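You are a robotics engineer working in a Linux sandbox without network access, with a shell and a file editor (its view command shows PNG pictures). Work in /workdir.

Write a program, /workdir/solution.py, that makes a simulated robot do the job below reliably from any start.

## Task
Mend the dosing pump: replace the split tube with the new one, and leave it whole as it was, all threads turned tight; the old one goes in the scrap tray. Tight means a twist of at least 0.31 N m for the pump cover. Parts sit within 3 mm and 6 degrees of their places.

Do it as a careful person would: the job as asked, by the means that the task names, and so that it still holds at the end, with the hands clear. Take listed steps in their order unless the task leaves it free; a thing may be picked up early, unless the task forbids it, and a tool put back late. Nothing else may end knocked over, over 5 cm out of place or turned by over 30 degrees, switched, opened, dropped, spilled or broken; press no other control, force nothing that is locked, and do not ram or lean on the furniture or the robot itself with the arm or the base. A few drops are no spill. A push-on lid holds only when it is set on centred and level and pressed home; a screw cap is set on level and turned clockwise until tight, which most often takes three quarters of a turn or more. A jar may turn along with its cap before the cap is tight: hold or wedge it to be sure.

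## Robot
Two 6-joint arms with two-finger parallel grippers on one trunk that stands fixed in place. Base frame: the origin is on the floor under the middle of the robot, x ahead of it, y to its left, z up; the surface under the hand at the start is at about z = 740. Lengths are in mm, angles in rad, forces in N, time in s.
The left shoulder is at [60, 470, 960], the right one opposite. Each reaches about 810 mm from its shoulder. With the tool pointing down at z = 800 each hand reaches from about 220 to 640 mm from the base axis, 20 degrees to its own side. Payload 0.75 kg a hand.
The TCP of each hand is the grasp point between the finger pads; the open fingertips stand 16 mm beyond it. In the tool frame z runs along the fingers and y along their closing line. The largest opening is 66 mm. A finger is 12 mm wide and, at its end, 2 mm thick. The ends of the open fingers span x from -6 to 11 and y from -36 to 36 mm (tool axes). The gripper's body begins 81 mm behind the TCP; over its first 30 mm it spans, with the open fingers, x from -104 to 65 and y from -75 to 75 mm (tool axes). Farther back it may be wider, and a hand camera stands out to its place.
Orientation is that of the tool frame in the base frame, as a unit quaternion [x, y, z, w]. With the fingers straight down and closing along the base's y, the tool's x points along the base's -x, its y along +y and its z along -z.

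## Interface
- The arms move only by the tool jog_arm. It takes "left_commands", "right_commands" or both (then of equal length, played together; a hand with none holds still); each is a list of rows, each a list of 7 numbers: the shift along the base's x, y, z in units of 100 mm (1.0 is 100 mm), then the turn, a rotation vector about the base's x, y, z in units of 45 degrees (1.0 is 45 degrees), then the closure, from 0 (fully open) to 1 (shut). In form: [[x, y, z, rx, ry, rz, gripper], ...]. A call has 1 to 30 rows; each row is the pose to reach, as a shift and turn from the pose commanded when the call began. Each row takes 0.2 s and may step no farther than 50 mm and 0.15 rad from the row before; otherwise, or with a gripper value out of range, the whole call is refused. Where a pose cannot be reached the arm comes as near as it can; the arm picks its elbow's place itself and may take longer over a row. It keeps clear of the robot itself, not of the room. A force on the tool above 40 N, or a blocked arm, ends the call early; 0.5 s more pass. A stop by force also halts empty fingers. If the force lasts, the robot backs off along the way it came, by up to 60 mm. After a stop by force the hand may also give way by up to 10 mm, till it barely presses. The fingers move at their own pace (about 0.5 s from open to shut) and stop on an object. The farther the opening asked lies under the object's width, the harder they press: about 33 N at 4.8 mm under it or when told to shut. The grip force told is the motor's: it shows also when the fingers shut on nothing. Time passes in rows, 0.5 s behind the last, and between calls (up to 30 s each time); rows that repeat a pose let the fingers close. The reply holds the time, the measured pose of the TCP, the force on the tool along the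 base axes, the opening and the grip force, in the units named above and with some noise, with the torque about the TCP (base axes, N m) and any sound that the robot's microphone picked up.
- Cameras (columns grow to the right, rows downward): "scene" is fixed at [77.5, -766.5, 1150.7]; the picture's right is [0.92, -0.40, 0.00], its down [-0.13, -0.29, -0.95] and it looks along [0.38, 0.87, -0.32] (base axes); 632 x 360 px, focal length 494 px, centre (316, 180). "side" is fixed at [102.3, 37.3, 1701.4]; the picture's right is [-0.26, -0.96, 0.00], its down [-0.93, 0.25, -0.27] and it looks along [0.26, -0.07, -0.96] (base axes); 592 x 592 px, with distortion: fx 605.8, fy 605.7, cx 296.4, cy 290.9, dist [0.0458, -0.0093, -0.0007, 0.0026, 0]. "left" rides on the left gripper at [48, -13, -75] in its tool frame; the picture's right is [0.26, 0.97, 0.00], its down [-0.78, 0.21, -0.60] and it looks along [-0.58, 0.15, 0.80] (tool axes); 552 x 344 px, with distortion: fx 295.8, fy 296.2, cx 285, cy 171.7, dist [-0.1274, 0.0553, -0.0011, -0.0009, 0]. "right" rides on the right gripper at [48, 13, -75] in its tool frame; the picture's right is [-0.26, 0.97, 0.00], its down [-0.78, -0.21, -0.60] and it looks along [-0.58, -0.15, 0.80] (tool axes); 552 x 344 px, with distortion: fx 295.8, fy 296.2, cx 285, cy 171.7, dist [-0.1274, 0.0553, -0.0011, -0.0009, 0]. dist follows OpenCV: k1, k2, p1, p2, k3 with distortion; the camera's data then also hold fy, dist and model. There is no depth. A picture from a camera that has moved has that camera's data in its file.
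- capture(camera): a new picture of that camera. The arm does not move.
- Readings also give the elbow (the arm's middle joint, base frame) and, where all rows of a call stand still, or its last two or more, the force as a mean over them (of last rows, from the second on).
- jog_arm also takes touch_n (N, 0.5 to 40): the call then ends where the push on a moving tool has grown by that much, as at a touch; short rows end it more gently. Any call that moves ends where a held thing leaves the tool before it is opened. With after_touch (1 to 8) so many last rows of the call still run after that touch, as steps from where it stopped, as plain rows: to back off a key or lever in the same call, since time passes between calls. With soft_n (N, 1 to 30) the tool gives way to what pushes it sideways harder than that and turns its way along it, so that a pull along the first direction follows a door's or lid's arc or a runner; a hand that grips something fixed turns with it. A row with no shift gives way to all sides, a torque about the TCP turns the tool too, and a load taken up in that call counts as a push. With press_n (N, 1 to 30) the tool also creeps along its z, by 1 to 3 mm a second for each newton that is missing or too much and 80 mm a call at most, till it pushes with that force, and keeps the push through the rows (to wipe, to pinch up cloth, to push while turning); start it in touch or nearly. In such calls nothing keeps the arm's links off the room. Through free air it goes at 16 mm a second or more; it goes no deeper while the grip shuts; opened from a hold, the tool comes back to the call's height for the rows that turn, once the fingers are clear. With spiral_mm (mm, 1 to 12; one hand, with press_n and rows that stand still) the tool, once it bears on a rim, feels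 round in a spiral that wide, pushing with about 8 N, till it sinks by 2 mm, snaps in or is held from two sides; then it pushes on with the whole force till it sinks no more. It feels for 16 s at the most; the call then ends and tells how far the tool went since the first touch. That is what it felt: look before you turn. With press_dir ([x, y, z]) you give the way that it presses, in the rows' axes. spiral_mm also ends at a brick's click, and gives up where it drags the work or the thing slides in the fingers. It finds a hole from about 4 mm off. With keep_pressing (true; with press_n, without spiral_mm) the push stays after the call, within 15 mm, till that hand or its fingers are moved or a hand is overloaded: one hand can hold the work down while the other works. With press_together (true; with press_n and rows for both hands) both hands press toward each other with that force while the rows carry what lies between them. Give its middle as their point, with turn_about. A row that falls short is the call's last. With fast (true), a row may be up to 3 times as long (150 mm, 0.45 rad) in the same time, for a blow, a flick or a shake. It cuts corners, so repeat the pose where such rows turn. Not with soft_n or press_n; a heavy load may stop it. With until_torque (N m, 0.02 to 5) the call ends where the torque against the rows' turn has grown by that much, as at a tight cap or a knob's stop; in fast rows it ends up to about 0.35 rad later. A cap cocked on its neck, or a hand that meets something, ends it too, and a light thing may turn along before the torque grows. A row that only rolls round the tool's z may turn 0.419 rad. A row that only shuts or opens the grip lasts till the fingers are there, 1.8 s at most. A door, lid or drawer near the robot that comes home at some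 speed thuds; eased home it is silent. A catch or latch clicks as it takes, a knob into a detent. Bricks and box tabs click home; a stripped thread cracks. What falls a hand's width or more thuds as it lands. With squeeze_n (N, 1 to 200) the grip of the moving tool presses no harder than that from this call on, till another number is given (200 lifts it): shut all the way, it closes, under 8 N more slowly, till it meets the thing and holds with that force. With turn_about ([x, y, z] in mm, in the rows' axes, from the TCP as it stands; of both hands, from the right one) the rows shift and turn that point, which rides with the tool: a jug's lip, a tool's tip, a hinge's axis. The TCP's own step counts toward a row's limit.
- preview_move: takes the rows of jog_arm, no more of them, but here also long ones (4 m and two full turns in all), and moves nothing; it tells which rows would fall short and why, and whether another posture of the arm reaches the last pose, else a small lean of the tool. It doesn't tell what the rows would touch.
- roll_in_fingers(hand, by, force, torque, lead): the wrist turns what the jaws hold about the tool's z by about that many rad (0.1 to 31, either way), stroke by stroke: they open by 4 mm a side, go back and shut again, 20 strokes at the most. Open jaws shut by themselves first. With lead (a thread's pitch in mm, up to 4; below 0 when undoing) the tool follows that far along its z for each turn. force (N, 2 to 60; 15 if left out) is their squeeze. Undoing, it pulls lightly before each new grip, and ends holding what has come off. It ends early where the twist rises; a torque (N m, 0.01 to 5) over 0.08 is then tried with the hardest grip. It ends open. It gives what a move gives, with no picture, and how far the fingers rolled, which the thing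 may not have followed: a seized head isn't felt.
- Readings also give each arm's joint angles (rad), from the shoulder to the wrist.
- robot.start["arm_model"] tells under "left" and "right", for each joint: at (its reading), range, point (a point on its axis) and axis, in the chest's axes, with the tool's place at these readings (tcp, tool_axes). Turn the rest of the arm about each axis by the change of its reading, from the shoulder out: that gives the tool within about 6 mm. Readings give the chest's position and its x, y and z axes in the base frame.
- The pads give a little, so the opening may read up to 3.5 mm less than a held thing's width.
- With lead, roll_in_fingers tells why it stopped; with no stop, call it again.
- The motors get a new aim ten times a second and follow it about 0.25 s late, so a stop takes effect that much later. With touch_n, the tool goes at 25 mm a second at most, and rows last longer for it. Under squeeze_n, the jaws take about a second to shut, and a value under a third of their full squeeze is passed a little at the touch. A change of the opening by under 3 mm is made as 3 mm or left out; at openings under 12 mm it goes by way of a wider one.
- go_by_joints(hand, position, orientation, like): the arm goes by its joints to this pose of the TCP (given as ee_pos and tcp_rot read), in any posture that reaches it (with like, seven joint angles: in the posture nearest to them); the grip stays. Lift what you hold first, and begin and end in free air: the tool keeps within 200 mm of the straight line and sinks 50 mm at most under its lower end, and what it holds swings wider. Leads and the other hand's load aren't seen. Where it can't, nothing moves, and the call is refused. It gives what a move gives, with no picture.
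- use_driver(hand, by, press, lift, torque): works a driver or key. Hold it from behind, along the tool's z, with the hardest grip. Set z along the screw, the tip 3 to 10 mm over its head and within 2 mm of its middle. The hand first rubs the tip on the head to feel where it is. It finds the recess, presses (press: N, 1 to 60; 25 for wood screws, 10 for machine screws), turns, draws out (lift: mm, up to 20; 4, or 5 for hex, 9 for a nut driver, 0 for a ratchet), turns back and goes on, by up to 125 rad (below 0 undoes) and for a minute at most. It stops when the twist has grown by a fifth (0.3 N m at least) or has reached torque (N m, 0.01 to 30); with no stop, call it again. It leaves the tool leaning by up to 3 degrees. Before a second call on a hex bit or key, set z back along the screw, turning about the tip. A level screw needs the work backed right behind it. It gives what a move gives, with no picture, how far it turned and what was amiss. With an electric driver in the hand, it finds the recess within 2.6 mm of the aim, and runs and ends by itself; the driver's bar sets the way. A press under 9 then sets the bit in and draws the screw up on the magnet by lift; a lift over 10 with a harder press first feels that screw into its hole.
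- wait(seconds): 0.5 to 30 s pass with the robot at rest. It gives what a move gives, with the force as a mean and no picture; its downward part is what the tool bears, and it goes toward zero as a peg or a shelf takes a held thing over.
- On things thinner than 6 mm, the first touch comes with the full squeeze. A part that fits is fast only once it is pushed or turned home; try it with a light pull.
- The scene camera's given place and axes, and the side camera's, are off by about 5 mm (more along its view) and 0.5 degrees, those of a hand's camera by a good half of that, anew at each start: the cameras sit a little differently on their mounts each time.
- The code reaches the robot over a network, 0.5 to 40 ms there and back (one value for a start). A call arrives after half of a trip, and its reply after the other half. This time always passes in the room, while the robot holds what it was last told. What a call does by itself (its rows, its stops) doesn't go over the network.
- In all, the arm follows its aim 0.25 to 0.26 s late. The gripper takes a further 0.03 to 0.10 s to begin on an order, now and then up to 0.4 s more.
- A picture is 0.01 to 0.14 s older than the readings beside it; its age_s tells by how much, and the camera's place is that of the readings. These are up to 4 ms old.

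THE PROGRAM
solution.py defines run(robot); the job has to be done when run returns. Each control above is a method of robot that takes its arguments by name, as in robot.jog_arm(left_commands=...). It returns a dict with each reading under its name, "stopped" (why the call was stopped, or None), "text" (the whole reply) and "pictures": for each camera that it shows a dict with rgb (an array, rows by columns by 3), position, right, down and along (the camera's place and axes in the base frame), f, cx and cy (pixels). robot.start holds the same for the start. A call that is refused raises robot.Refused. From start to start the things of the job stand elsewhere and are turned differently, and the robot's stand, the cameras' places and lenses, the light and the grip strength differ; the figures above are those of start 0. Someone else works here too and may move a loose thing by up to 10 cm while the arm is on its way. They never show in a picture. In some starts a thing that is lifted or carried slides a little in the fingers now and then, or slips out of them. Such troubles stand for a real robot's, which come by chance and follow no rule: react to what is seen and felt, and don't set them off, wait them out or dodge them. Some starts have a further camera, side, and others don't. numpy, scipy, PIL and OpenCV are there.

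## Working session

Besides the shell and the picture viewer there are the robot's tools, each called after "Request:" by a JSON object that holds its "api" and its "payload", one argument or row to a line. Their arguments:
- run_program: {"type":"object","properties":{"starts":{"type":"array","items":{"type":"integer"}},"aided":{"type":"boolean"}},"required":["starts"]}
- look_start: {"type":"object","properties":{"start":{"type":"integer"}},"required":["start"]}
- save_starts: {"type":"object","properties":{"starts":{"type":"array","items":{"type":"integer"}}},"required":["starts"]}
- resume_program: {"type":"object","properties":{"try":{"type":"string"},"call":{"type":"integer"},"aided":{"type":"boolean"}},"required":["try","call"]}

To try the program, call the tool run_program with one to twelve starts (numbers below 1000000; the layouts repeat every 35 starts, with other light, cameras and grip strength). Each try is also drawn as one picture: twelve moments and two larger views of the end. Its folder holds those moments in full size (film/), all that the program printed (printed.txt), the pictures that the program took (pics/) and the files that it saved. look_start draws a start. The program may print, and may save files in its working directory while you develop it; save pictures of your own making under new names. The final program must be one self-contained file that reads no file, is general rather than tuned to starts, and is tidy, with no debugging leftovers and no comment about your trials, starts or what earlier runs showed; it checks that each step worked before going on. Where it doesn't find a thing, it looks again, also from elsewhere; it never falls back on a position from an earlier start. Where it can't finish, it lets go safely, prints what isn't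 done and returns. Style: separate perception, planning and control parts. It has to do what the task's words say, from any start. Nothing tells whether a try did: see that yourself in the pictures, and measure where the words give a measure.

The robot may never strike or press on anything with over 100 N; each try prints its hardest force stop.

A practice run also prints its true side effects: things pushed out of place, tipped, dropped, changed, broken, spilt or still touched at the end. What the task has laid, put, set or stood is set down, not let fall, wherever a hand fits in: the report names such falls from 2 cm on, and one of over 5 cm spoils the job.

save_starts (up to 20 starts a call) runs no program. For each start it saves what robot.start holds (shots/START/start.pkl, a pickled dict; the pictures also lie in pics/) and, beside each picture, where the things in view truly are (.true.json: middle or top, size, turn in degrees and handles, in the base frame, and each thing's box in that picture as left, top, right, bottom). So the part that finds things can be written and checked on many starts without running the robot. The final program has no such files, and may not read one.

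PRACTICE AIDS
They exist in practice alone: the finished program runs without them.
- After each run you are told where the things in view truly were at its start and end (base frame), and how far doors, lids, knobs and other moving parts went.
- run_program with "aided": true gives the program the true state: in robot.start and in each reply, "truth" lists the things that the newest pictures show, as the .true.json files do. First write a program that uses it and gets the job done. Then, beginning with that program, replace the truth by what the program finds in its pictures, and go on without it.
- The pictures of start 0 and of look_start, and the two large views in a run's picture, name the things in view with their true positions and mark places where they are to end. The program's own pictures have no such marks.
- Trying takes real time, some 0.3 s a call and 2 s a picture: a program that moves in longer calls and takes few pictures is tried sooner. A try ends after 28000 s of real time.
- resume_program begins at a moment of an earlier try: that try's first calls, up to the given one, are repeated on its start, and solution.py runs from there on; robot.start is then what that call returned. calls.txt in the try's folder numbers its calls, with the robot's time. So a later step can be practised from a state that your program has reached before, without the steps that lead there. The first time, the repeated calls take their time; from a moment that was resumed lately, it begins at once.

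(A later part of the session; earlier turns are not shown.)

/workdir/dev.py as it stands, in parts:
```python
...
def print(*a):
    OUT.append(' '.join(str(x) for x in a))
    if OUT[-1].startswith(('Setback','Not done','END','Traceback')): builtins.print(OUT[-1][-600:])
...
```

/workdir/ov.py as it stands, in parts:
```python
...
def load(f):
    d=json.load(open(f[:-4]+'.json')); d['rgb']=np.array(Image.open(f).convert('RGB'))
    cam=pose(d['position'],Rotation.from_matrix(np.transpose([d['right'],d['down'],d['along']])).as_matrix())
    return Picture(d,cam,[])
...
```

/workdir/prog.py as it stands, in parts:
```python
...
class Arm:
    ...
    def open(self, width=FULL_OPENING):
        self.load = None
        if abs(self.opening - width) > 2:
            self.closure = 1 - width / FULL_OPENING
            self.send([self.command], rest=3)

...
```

Request:
{"api": "run_program", "payload": {
  "starts": [317,318,319,320,321,322,323,324,325,326,327,328]
}}

```text
start 317: the program ran to its end; ended at 594 s after 412 calls; force stops 0; side effects: none; picture: runs/107_start317/film.png
truly, at the start (base frame, mm): dosing pump middle [437.0, 28.0, 789.0], turned -74.0 degrees; new tube middle [453.0, 175.0, 760.0], turned -102.0 degrees; pump rotor middle [452.0, 32.0, 825.0], turned -74.0 degrees; pump cover middle [452.0, 32.0, 849.0], turned -74.0 degrees; split tube middle [425.0, 25.0, 822.0], turned -74.0 degrees; scrap tray top [428.0, -126.0, 749.0], turned -91.0 degrees; scrap tray middle [428.0, -126.0, 760.0], turned -91.0 degrees; service tray middle [441.0, 22.0, 748.0], turned -91.0 degrees; blue coupling middle [411.0, -441.0, 748.0], turned 0.0 degrees; red coupling middle [497.0, -431.0, 748.0], turned 0.0 degrees
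truly, at the end (base frame, mm): dosing pump middle [438.0, 28.0, 789.0], turned -74.0 degrees; new tube middle [428.0, 26.0, 822.0], turned -74.0 degrees; pump rotor middle [452.0, 33.0, 825.0], turned -73.0 degrees; pump cover middle [452.0, 32.0, 850.0], turned -73.0 degrees; split tube middle [428.0, -129.0, 764.0], turned -93.0 degrees; scrap tray top [429.0, -126.0, 749.0], turned -91.0 degrees; blue coupling middle [411.0, -441.0, 748.0], turned 0.0 degrees; red coupling middle [368.0, -551.0, 748.0], turned 0.0 degrees; red coupling middle [497.0, -431.0, 748.0], turned 0.0 degrees; black plug middle [325.0, -583.0, 748.0], turned -180.0 degrees; scrap tray middle [429.0, -126.0, 760.0], turned -91.0 degrees; detergent pack middle [615.0, -454.0, 822.0], turned -90.0 degrees; blue coupling middle [454.0, -601.0, 748.0], turned 0.0 degrees; rinse aid pack middle [615.0, -555.0, 822.0], turned -90.0 degrees; blue hose middle [412.0, -675.0, 744.0]
Done: find the parts.
Done: take the cover off.
Done: take the rotor out.
Done: put the split tube in the scrap tray.
Done: fit the new tube.
Setback: the rotor is not where it was.
Done: fit the rotor.
Done: screw the cover on tight.

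start 318: the program ran to its end; ended at 530 s after 381 calls; force stops 0; side effects: none; picture: runs/107_start318/film.png
truly, at the start (base frame, mm): dosing pump middle [413.0, 15.0, 789.0], turned -96.0 degrees; new tube middle [371.0, 143.0, 760.0], turned -88.0 degrees; pump rotor middle [428.0, 14.0, 825.0], turned -96.0 degrees; pump cover middle [428.0, 14.0, 849.0], turned -96.0 degrees; split tube middle [401.0, 17.0, 822.0], turned -96.0 degrees; scrap tray top [438.0, -163.0, 749.0], turned -88.0 degrees; scrap tray middle [438.0, -163.0, 760.0], turned -88.0 degrees; service tray middle [443.0, -15.0, 748.0], turned -88.0 degrees; blue coupling middle [411.0, -441.0, 748.0], turned 0.0 degrees; red coupling middle [497.0, -431.0, 748.0], turned 0.0 degrees; detergent pack middle [615.0, -454.0, 822.0], turned -90.0 degrees; pump leaflet middle [757.0, -63.0, 873.0], turned -83.0 degrees; red coupling middle [368.0, -551.0, 748.0], turned 0.0 degrees
truly, at the end (base frame, mm): dosing pump middle [415.0, 14.0, 789.0], turned -96.0 degrees; new tube middle [405.0, 15.0, 822.0], turned -96.0 degrees; pump rotor middle [430.0, 12.0, 825.0], turned -95.0 degrees; pump cover middle [430.0, 12.0, 850.0], turned -95.0 degrees; split tube middle [441.0, -164.0, 764.0], turned -88.0 degrees; scrap tray top [439.0, -164.0, 749.0], turned -88.0 degrees; blue coupling middle [411.0, -441.0, 748.0], turned 0.0 degrees; red coupling middle [497.0, -431.0, 748.0], turned 0.0 degrees; red coupling middle [368.0, -551.0, 748.0], turned 0.0 degrees; scrap tray middle [439.0, -164.0, 760.0], turned -88.0 degrees; black plug middle [325.0, -583.0, 748.0], turned -180.0 degrees; detergent pack middle [615.0, -454.0, 822.0], turned -90.0 degrees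; blue coupling middle [454.0, -601.0, 748.0], turned 0.0 degrees; rinse aid pack middle [615.0, -555.0, 822.0], turned -90.0 degrees
Done: find the parts.
Done: take the cover off.
Done: take the rotor out.
Done: put the split tube in the scrap tray.
Done: fit the new tube.
Done: fit the rotor.
Done: screw the cover on tight.

start 319: the program ran to its end; ended at 591 s after 430 calls; force stops 0; side effects: none; picture: runs/107_start319/film.png
truly, at the start (base frame, mm): dosing pump middle [456.0, 81.0, 789.0], turned -91.0 degrees; new tube middle [407.0, 224.0, 760.0], turned -93.0 degrees; pump rotor middle [471.0, 81.0, 825.0], turned -91.0 degrees; pump cover middle [471.0, 81.0, 849.0], turned -91.0 degrees; split tube middle [444.0, 82.0, 822.0], turned -91.0 degrees; scrap tray top [446.0, -87.0, 749.0], turned -93.0 degrees; scrap tray middle [446.0, -87.0, 760.0], turned -93.0 degrees; service tray middle [465.0, 61.0, 748.0], turned -93.0 degrees
truly, at the end (base frame, mm): dosing pump middle [457.0, 81.0, 789.0], turned -91.0 degrees; new tube middle [447.0, 80.0, 822.0], turned -91.0 degrees; pump rotor middle [472.0, 80.0, 825.0], turned -92.0 degrees; pump cover middle [472.0, 80.0, 850.0], turned -89.0 degrees; split tube middle [446.0, -90.0, 764.0], turned -93.0 degrees; scrap tray top [447.0, -87.0, 749.0], turned -93.0 degrees; blue coupling middle [411.0, -391.0, 748.0], turned 0.0 degrees; red coupling middle [368.0, -501.0, 748.0], turned 0.0 degrees; black plug middle [325.0, -533.0, 748.0], turned 180.0 degrees; red coupling middle [497.0, -381.0, 748.0], turned 0.0 degrees; blue coupling middle [454.0, -551.0, 748.0], turned 0.0 degrees; detergent pack middle [614.0, -404.0, 822.0], turned -90.0 degrees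; scrap tray middle [447.0, -87.0, 760.0], turned -93.0 degrees; rinse aid pack middle [614.0, -505.0, 822.0], turned -90.0 degrees; blue hose middle [412.0, -625.0, 744.0]; service tray middle [466.0, 60.0, 748.0], turned -93.0 degrees
Done: find the parts.
Done: take the cover off.
Done: take the rotor out.
Done: put the split tube in the scrap tray.
Done: fit the new tube.
Done: fit the rotor.
Setback: the cover slipped out of the fingers.
Done: screw the cover on tight.

start 320: the program ran to its end; ended at 520 s after 373 calls; force stops 0; side effects: none; picture: runs/107_start320/film.png
truly, at the start (base frame, mm): dosing pump middle [358.0, 94.0, 789.0], turned -82.0 degrees; new tube middle [350.0, 243.0, 760.0], turned -95.0 degrees; pump rotor middle [373.0, 96.0, 825.0], turned -82.0 degrees; pump cover middle [373.0, 96.0, 849.0], turned -82.0 degrees; split tube middle [346.0, 92.0, 822.0], turned -82.0 degrees; scrap tray top [382.0, -69.0, 749.0], turned -95.0 degrees; scrap tray middle [382.0, -69.0, 760.0], turned -95.0 degrees; service tray middle [404.0, 78.0, 748.0], turned -95.0 degrees; pump leaflet middle [717.0, 117.0, 873.0], turned -85.0 degrees; blue coupling middle [361.0, -341.0, 748.0], turned 0.0 degrees
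truly, at the end (base frame, mm): dosing pump middle [360.0, 92.0, 789.0], turned -82.0 degrees; new tube middle [349.0, 91.0, 822.0], turned -82.0 degrees; pump rotor middle [374.0, 95.0, 825.0], turned -78.0 degrees; pump cover middle [374.0, 95.0, 850.0], turned -80.0 degrees; split tube middle [383.0, -68.0, 764.0], turned -95.0 degrees; scrap tray top [383.0, -70.0, 749.0], turned -95.0 degrees; blue coupling middle [361.0, -341.0, 748.0], turned 0.0 degrees; red coupling middle [318.0, -451.0, 748.0], turned 0.0 degrees; black plug middle [275.0, -483.0, 748.0], turned -180.0 degrees; red coupling middle [447.0, -331.0, 748.0], turned 0.0 degrees; detergent pack middle [565.0, -354.0, 822.0], turned -90.0 degrees; blue coupling middle [404.0, -501.0, 748.0], turned 0.0 degrees; rinse aid pack middle [565.0, -455.0, 822.0], turned -90.0 degrees; blue hose middle [362.0, -575.0, 744.0]; red hose middle [447.0, -565.0, 744.0]; scrap tray middle [383.0, -70.0, 760.0], turned -95.0 degrees
Done: find the parts.
Done: take the cover off.
Done: take the rotor out.
Done: put the split tube in the scrap tray.
Done: fit the new tube.
Done: fit the rotor.
Done: screw the cover on tight.

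start 321: the program ran to its end; ended at 565 s after 402 calls; force stops 0; side effects: none; picture: runs/107_start321/film.png
truly, at the start (base frame, mm): dosing pump middle [411.0, -16.0, 789.0], turned -107.0 degrees; new tube middle [399.0, 119.0, 760.0], turned -93.0 degrees; pump rotor middle [425.0, -20.0, 825.0], turned -107.0 degrees; pump cover middle [425.0, -20.0, 849.0], turned -107.0 degrees; split tube middle [399.0, -12.0, 822.0], turned -107.0 degrees; scrap tray top [438.0, -192.0, 749.0], turned -93.0 degrees; scrap tray middle [438.0, -192.0, 760.0], turned -93.0 degrees; service tray middle [456.0, -45.0, 748.0], turned -93.0 degrees
truly, at the end (base frame, mm): dosing pump middle [412.0, -15.0, 789.0], turned -108.0 degrees; new tube middle [402.0, -12.0, 822.0], turned -108.0 degrees; pump rotor middle [426.0, -20.0, 825.0], turned -106.0 degrees; pump cover middle [426.0, -20.0, 850.0], turned -107.0 degrees; split tube middle [440.0, -197.0, 764.0], turned -94.0 degrees; scrap tray top [438.0, -191.0, 749.0], turned -93.0 degrees; blue coupling middle [411.0, -441.0, 748.0], turned 0.0 degrees; scrap tray middle [438.0, -191.0, 760.0], turned -93.0 degrees; red coupling middle [497.0, -431.0, 748.0], turned 0.0 degrees; red coupling middle [368.0, -551.0, 748.0], turned 0.0 degrees; black plug middle [325.0, -583.0, 748.0], turned 180.0 degrees; detergent pack middle [614.0, -454.0, 822.0], turned -90.0 degrees; blue coupling middle [454.0, -601.0, 748.0], turned 0.0 degrees; rinse aid pack middle [614.0, -555.0, 822.0], turned -90.0 degrees; service tray middle [457.0, -44.0, 748.0], turned -93.0 degrees
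Done: find the parts.
Done: take the cover off.
Done: take the rotor out.
Done: put the split tube in the scrap tray.
Done: fit the new tube.
Done: fit the rotor.
Done: screw the cover on tight.

start 322: the program ran to its end; ended at 500 s after 354 calls; force stops 0; side effects: none; picture: runs/107_start322/film.png
truly, at the start (base frame, mm): dosing pump middle [373.0, 54.0, 789.0], turned -99.0 degrees; new tube middle [480.0, 198.0, 760.0], turned -107.0 degrees; pump rotor middle [388.0, 51.0, 825.0], turned -99.0 degrees; pump cover middle [388.0, 51.0, 849.0], turned -99.0 degrees; split tube middle [361.0, 55.0, 822.0], turned -99.0 degrees; scrap tray top [393.0, -107.0, 749.0], turned -93.0 degrees; scrap tray middle [393.0, -107.0, 760.0], turned -93.0 degrees; service tray middle [410.0, 41.0, 748.0], turned -93.0 degrees; blue coupling middle [361.0, -341.0, 748.0], turned 0.0 degrees; red coupling middle [447.0, -331.0, 748.0], turned 0.0 degrees; detergent pack middle [564.0, -355.0, 822.0], turned -90.0 degrees; red coupling middle [318.0, -451.0, 748.0], turned 0.0 degrees; black plug middle [275.0, -483.0, 748.0], turned 180.0 degrees; rinse aid pack middle [564.0, -456.0, 822.0], turned -90.0 degrees
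truly, at the end (base frame, mm): dosing pump middle [374.0, 53.0, 789.0], turned -99.0 degrees; new tube middle [363.0, 54.0, 822.0], turned -98.0 degrees; pump rotor middle [388.0, 51.0, 825.0], turned -98.0 degrees; pump cover middle [388.0, 50.0, 850.0], turned -98.0 degrees; split tube middle [393.0, -109.0, 764.0], turned -93.0 degrees; scrap tray top [394.0, -107.0, 749.0], turned -93.0 degrees; blue coupling middle [361.0, -341.0, 748.0], turned 0.0 degrees; red coupling middle [318.0, -451.0, 748.0], turned 0.0 degrees; black plug middle [275.0, -483.0, 748.0], turned 180.0 degrees; red coupling middle [447.0, -331.0, 748.0], turned 0.0 degrees; blue coupling middle [404.0, -501.0, 748.0], turned 0.0 degrees; detergent pack middle [564.0, -355.0, 822.0], turned -90.0 degrees; rinse aid pack middle [564.0, -456.0, 822.0], turned -90.0 degrees; blue hose middle [362.0, -575.0, 744.0]; scrap tray middle [394.0, -107.0, 760.0], turned -93.0 degrees; red hose middle [447.0, -565.0, 744.0]
Done: find the parts.
Done: take the cover off.
Done: take the rotor out.
Done: put the split tube in the scrap tray.
Done: fit the new tube.
Done: fit the rotor.
Done: screw the cover on tight.

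start 323: the program ran to its end; ended at 660 s after 465 calls; force stops 0; side effects: none; picture: runs/107_start323/film.png
truly, at the start (base frame, mm): dosing pump middle [453.0, 47.0, 789.0], turned -85.0 degrees; new tube middle [346.0, 170.0, 760.0], turned -90.0 degrees; pump rotor middle [468.0, 48.0, 825.0], turned -85.0 degrees; pump cover middle [468.0, 48.0, 849.0], turned -85.0 degrees; split tube middle [440.0, 46.0, 822.0], turned -85.0 degrees; scrap tray top [403.0, -138.0, 749.0], turned -90.0 degrees; scrap tray middle [403.0, -138.0, 760.0], turned -90.0 degrees; service tray middle [413.0, 10.0, 748.0], turned -90.0 degrees; blue coupling middle [361.0, -391.0, 748.0], turned 0.0 degrees; red coupling middle [447.0, -381.0, 748.0], turned 0.0 degrees; detergent pack middle [564.0, -404.0, 822.0], turned -90.0 degrees; red coupling middle [318.0, -501.0, 748.0], turned 0.0 degrees
truly, at the end (base frame, mm): dosing pump middle [454.0, 54.0, 789.0], turned -83.0 degrees; new tube middle [444.0, 53.0, 822.0], turned -83.0 degrees; pump rotor middle [469.0, 56.0, 825.0], turned -82.0 degrees; pump cover middle [469.0, 56.0, 850.0], turned -83.0 degrees; split tube middle [403.0, -138.0, 764.0], turned -90.0 degrees; scrap tray top [404.0, -139.0, 749.0], turned -90.0 degrees; blue coupling middle [361.0, -391.0, 748.0], turned 0.0 degrees; red coupling middle [318.0, -501.0, 748.0], turned 0.0 degrees; red coupling middle [447.0, -381.0, 748.0], turned 0.0 degrees; black plug middle [275.0, -533.0, 748.0], turned 180.0 degrees; detergent pack middle [564.0, -404.0, 822.0], turned -90.0 degrees; blue coupling middle [404.0, -551.0, 748.0], turned 0.0 degrees; rinse aid pack middle [564.0, -505.0, 822.0], turned -90.0 degrees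; scrap tray middle [404.0, -139.0, 760.0], turned -90.0 degrees; blue hose middle [362.0, -625.0, 744.0]; red hose middle [447.0, -615.0, 744.0]
Done: find the parts.
Done: take the cover off.
Done: take the rotor out.
Done: put the split tube in the scrap tray.
Done: fit the new tube.
Done: fit the rotor.
Done: screw the cover on tight.

start 324: the program ran to its end; ended at 690 s after 500 calls; force stops 0; side effects: none; picture: runs/107_start324/film.png
truly, at the start (base frame, mm): dosing pump middle [409.0, 60.0, 789.0], turned -87.0 degrees; new tube middle [377.0, 191.0, 760.0], turned -87.0 degrees; pump rotor middle [424.0, 61.0, 825.0], turned -87.0 degrees; pump cover middle [424.0, 61.0, 849.0], turned -87.0 degrees; split tube middle [397.0, 59.0, 822.0], turned -87.0 degrees; scrap tray top [448.0, -114.0, 749.0], turned -87.0 degrees; scrap tray middle [448.0, -114.0, 760.0], turned -87.0 degrees; service tray middle [451.0, 34.0, 748.0], turned -87.0 degrees; blue coupling middle [411.0, -341.0, 748.0], turned 0.0 degrees; red coupling middle [497.0, -331.0, 748.0], turned 0.0 degrees
truly, at the end (base frame, mm): dosing pump middle [411.0, 58.0, 789.0], turned -87.0 degrees; new tube middle [401.0, 58.0, 822.0], turned -87.0 degrees; pump rotor middle [426.0, 59.0, 825.0], turned -87.0 degrees; pump cover middle [426.0, 58.0, 850.0], turned -86.0 degrees; split tube middle [449.0, -117.0, 764.0], turned -88.0 degrees; scrap tray top [449.0, -116.0, 749.0], turned -88.0 degrees; blue coupling middle [411.0, -341.0, 748.0], turned 0.0 degrees; red coupling middle [368.0, -451.0, 748.0], turned 0.0 degrees; black plug middle [325.0, -483.0, 748.0], turned -180.0 degrees; red coupling middle [497.0, -331.0, 748.0], turned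 0.0 degrees; blue coupling middle [454.0, -501.0, 748.0], turned 0.0 degrees; detergent pack middle [615.0, -354.0, 822.0], turned -90.0 degrees; blue hose middle [412.0, -575.0, 744.0]; rinse aid pack middle [615.0, -455.0, 822.0], turned -90.0 degrees; scrap tray middle [449.0, -116.0, 760.0], turned -88.0 degrees; red hose middle [497.0, -565.0, 744.0]
Done: find the parts.
Done: take the cover off.
Done: take the rotor out.
Done: put the split tube in the scrap tray.
Done: fit the new tube.
Done: fit the rotor.
Done: screw the cover on tight.

start 325: the program ran to its end; ended at 520 s after 369 calls; force stops 0; side effects: none; picture: runs/107_start325/film.png
truly, at the start (base frame, mm): dosing pump middle [429.0, 49.0, 789.0], turned -90.0 degrees; new tube middle [347.0, 204.0, 760.0], turned -89.0 degrees; pump rotor middle [444.0, 49.0, 825.0], turned -90.0 degrees; pump cover middle [444.0, 49.0, 849.0], turned -90.0 degrees; split tube middle [416.0, 50.0, 822.0], turned -90.0 degrees; scrap tray top [411.0, -103.0, 749.0], turned -89.0 degrees; scrap tray middle [411.0, -103.0, 760.0], turned -89.0 degrees; service tray middle [417.0, 46.0, 748.0], turned -89.0 degrees; blue coupling middle [361.0, -391.0, 748.0], turned 0.0 degrees; red coupling middle [447.0, -381.0, 748.0], turned 0.0 degrees; detergent pack middle [564.0, -404.0, 822.0], turned -90.0 degrees; pump leaflet middle [715.0, 43.0, 873.0], turned -81.0 degrees
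truly, at the end (base frame, mm): dosing pump middle [430.0, 48.0, 789.0], turned -90.0 degrees; new tube middle [419.0, 48.0, 822.0], turned -90.0 degrees; pump rotor middle [444.0, 48.0, 825.0], turned -93.0 degrees; pump cover middle [445.0, 48.0, 850.0], turned -88.0 degrees; split tube middle [412.0, -107.0, 764.0], turned -89.0 degrees; scrap tray top [411.0, -103.0, 749.0], turned -89.0 degrees; blue coupling middle [361.0, -391.0, 748.0], turned 0.0 degrees; red coupling middle [447.0, -381.0, 748.0], turned 0.0 degrees; red coupling middle [318.0, -501.0, 748.0], turned 0.0 degrees; black plug middle [275.0, -533.0, 748.0], turned 180.0 degrees; detergent pack middle [564.0, -404.0, 822.0], turned -90.0 degrees; blue coupling middle [404.0, -551.0, 748.0], turned 0.0 degrees; rinse aid pack middle [564.0, -505.0, 822.0], turned -90.0 degrees; scrap tray middle [411.0, -103.0, 760.0], turned -89.0 degrees; blue hose middle [362.0, -625.0, 744.0]; red hose middle [447.0, -615.0, 744.0]
Done: find the parts.
Done: take the cover off.
Done: take the rotor out.
Done: put the split tube in the scrap tray.
Done: fit the new tube.
Done: fit the rotor.
Done: screw the cover on tight.

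start 326: the program ran to its end; ended at 565 s after 394 calls; force stops 0; side effects: none; picture: runs/107_start326/film.png
truly, at the start (base frame, mm): dosing pump middle [351.0, 2.0, 789.0], turned -86.0 degrees; new tube middle [324.0, 123.0, 760.0], turned -88.0 degrees; pump rotor middle [366.0, 4.0, 825.0], turned -86.0 degrees; pump cover middle [366.0, 4.0, 849.0], turned -86.0 degrees; split tube middle [339.0, 2.0, 822.0], turned -86.0 degrees; scrap tray top [391.0, -183.0, 749.0], turned -88.0 degrees; scrap tray middle [391.0, -183.0, 760.0], turned -88.0 degrees; blue coupling middle [361.0, -391.0, 748.0], turned 0.0 degrees; service tray middle [396.0, -35.0, 748.0], turned -88.0 degrees; red coupling middle [447.0, -381.0, 748.0], turned 0.0 degrees; detergent pack middle [564.0, -404.0, 822.0], turned -90.0 degrees; red coupling middle [318.0, -501.0, 748.0], turned 0.0 degrees; rinse aid pack middle [564.0, -505.0, 822.0], turned -90.0 degrees; black plug middle [275.0, -533.0, 748.0], turned 180.0 degrees; blue coupling middle [404.0, -551.0, 748.0], turned 0.0 degrees
truly, at the end (base frame, mm): dosing pump middle [352.0, 1.0, 789.0], turned -86.0 degrees; new tube middle [342.0, 0.0, 822.0], turned -85.0 degrees; pump rotor middle [367.0, 3.0, 825.0], turned -83.0 degrees; pump cover middle [367.0, 2.0, 850.0], turned -85.0 degrees; split tube middle [393.0, -185.0, 764.0], turned -89.0 degrees; scrap tray top [392.0, -184.0, 749.0], turned -88.0 degrees; blue coupling middle [361.0, -391.0, 748.0], turned 0.0 degrees; red coupling middle [447.0, -381.0, 748.0], turned 0.0 degrees; red coupling middle [318.0, -501.0, 748.0], turned 0.0 degrees; scrap tray middle [392.0, -184.0, 760.0], turned -88.0 degrees; detergent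 pack middle [564.0, -404.0, 822.0], turned -90.0 degrees; black plug middle [275.0, -533.0, 748.0], turned 180.0 degrees; blue coupling middle [404.0, -551.0, 748.0], turned 0.0 degrees; rinse aid pack middle [564.0, -505.0, 822.0], turned -90.0 degrees; blue hose middle [362.0, -625.0, 744.0]; red hose middle [447.0, -615.0, 744.0]
Done: find the parts.
Done: take the cover off.
Done: take the rotor out.
Done: put the split tube in the scrap tray.
Done: fit the new tube.
Done: fit the rotor.
Done: screw the cover on tight.

start 327: the program ran to its end; ended at 624 s after 445 calls; force stops 0; side effects: none; picture: runs/107_start327/film.png
truly, at the start (base frame, mm): dosing pump middle [424.0, -17.0, 789.0], turned -104.0 degrees; new tube middle [399.0, 127.0, 760.0], turned -94.0 degrees; pump rotor middle [438.0, -21.0, 825.0], turned -104.0 degrees; pump cover middle [438.0, -21.0, 849.0], turned -104.0 degrees; split tube middle [412.0, -14.0, 822.0], turned -104.0 degrees; scrap tray top [432.0, -184.0, 749.0], turned -94.0 degrees; scrap tray middle [432.0, -184.0, 760.0], turned -94.0 degrees; blue coupling middle [411.0, -441.0, 748.0], turned 0.0 degrees; service tray middle [454.0, -37.0, 748.0], turned -94.0 degrees; red coupling middle [497.0, -431.0, 748.0], turned 0.0 degrees; detergent pack middle [614.0, -454.0, 822.0], turned -90.0 degrees; red coupling middle [368.0, -551.0, 748.0], turned 0.0 degrees; rinse aid pack middle [614.0, -555.0, 822.0], turned -90.0 degrees
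truly, at the end (base frame, mm): dosing pump middle [425.0, -15.0, 789.0], turned -104.0 degrees; new tube middle [415.0, -13.0, 822.0], turned -104.0 degrees; pump rotor middle [440.0, -19.0, 825.0], turned -104.0 degrees; pump cover middle [440.0, -19.0, 850.0], turned -102.0 degrees; split tube middle [436.0, -184.0, 764.0], turned -96.0 degrees; scrap tray top [433.0, -183.0, 749.0], turned -94.0 degrees; blue coupling middle [411.0, -441.0, 748.0], turned 0.0 degrees; scrap tray middle [433.0, -183.0, 760.0], turned -94.0 degrees; red coupling middle [368.0, -551.0, 748.0], turned 0.0 degrees; red coupling middle [497.0, -431.0, 748.0], turned 0.0 degrees; black plug middle [325.0, -583.0, 748.0], turned 180.0 degrees; detergent pack middle [614.0, -454.0, 822.0], turned -90.0 degrees; blue coupling middle [454.0, -601.0, 748.0], turned 0.0 degrees; rinse aid pack middle [614.0, -555.0, 822.0], turned -90.0 degrees
Done: find the parts.
Setback: the cover slipped out of the fingers.
Done: take the cover off.
Done: take the rotor out.
Done: put the split tube in the scrap tray.
Done: fit the new tube.
Done: fit the rotor.
Done: screw the cover on tight.

start 328: the program ran to its end; ended at 538 s after 374 calls; force stops 0; side effects: none; picture: runs/107_start328/film.png
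truly, at the start (base frame, mm): dosing pump middle [390.0, 31.0, 789.0], turned -101.0 degrees; new tube middle [467.0, 174.0, 760.0], turned -96.0 degrees; pump rotor middle [405.0, 28.0, 825.0], turned -101.0 degrees; pump cover middle [405.0, 28.0, 849.0], turned -101.0 degrees; split tube middle [378.0, 33.0, 822.0], turned -101.0 degrees; scrap tray top [392.0, -137.0, 749.0], turned -90.0 degrees; scrap tray middle [392.0, -137.0, 760.0], turned -90.0 degrees; service tray middle [403.0, 10.0, 748.0], turned -90.0 degrees
truly, at the end (base frame, mm): dosing pump middle [391.0, 29.0, 789.0], turned -101.0 degrees; new tube middle [381.0, 31.0, 822.0], turned -101.0 degrees; pump rotor middle [406.0, 26.0, 825.0], turned -103.0 degrees; pump cover middle [406.0, 26.0, 850.0], turned -99.0 degrees; split tube middle [392.0, -143.0, 764.0], turned -91.0 degrees; scrap tray top [393.0, -139.0, 749.0], turned -90.0 degrees; blue coupling middle [361.0, -391.0, 748.0], turned 0.0 degrees; red coupling middle [447.0, -381.0, 748.0], turned 0.0 degrees; red coupling middle [318.0, -501.0, 748.0], turned 0.0 degrees; detergent pack middle [564.0, -404.0, 822.0], turned -90.0 degrees; black plug middle [275.0, -533.0, 748.0], turned 180.0 degrees; scrap tray middle [393.0, -139.0, 760.0], turned -90.0 degrees; blue coupling middle [404.0, -551.0, 748.0], turned 0.0 degrees; rinse aid pack middle [564.0, -505.0, 822.0], turned -90.0 degrees; blue hose middle [362.0, -625.0, 744.0]; red hose middle [447.0, -615.0, 744.0]
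Done: find the parts.
Done: take the cover off.
Done: take the rotor out.
Done: put the split tube in the scrap tray.
Done: fit the new tube.
Done: fit the rotor.
Done: screw the cover on tight.
```

View /workdir/runs/107_start319/film.png

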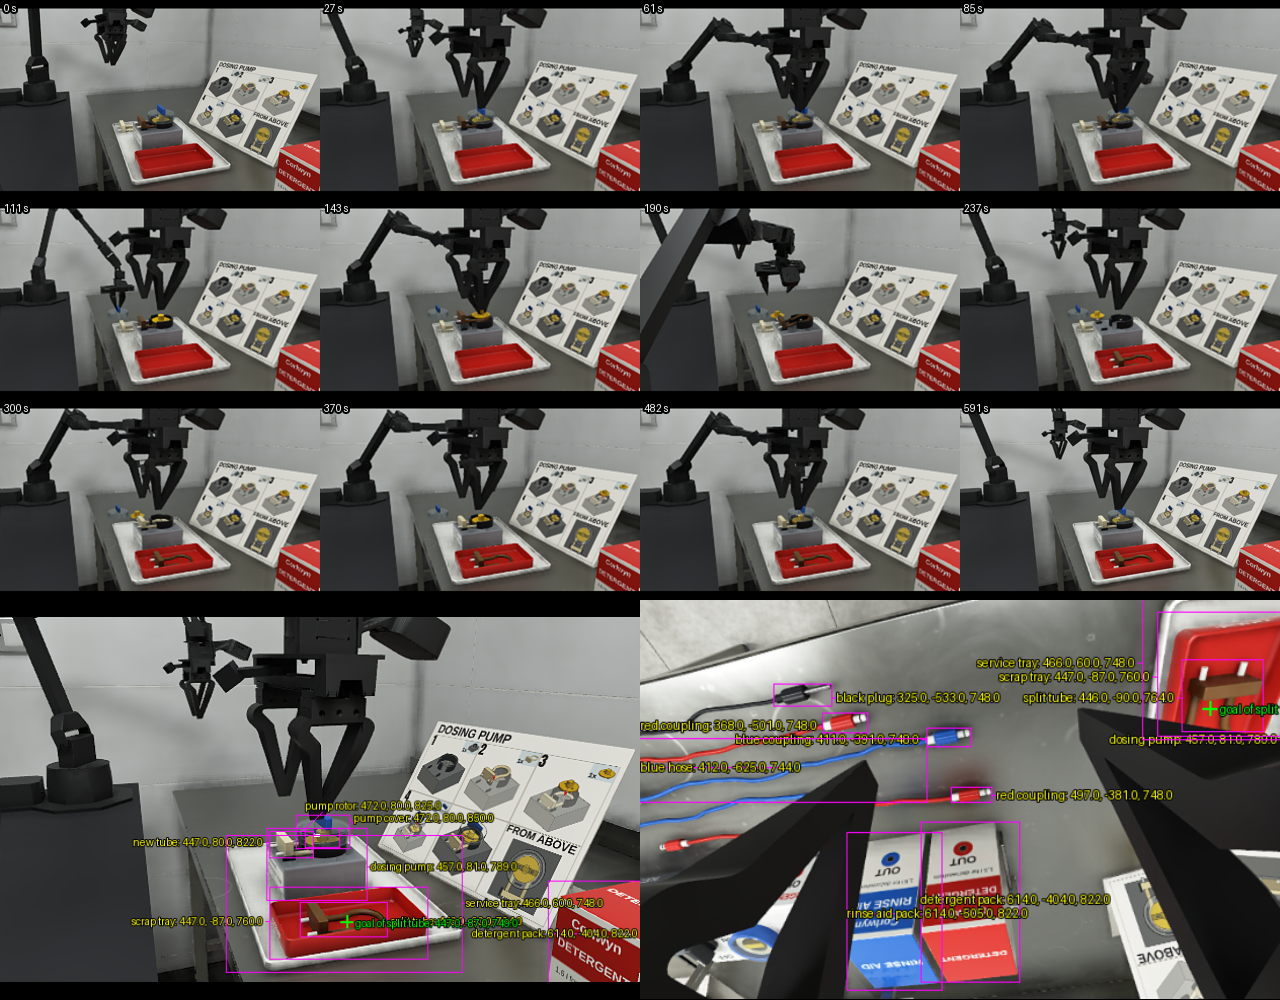

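```bash
cd /workdir && ls runs/107_start319 && ls shots | head -3 && f=$(ls shots/*/pics/*scene*.true.json shots/*/*.true.json 2>/dev/null | head -1); echo $f; python3 - <<EOF
import json
d=json.load(open("$f"))
it = d if isinstance(d,list) else d.get('things',d)
for t in it:
    s=json.dumps(t)
    if 'tube' in s or 'pump' in s: print(s[:400])
EOF
```

```text
calls.txt
film
film.png
pics
printed.txt
solution.py
0
1
10
shots/0/pics/000_scene.true.json
{"name": "dosing pump", "centre": [355.0, -15.0, 789.0], "size": [130.0, 145.0, 88.0], "yaw": -91.0, "tilt": 0, "foot_top_z": [745.0, 833.0], "box": [248, 199, 350, 276]}
{"name": "new tube", "centre": [329.0, 113.0, 760.0], "size": [76.0, 129.0, 34.0], "yaw": -88.0, "tilt": 0, "foot_top_z": [743.0, 777.0], "box": [228, 213, 249, 240]}
{"name": "pump rotor", "centre": [370.0, -15.0, 825.0], "size": [64.0, 64.0, 36.0], "yaw": -91.0, "tilt": 0, "foot_top_z": [807.0, 843.0], "box": [287, 200, 323, 219]}
{"name": "pump cover", "centre": [370.0, -15.0, 849.0], "size": [95.0, 93.0, 47.0], "yaw": -91.0, "tilt": 0, "foot_top_z": [826.0, 873.0], "box": [278, 181, 332, 221]}
{"name": "split tube", "centre": [342.0, -14.0, 822.0], "size": [76.0, 129.0, 34.0], "yaw": -91.0, "tilt": 0, "foot_top_z": [805.0, 839.0], "box": [251, 204, 297, 232]}
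```

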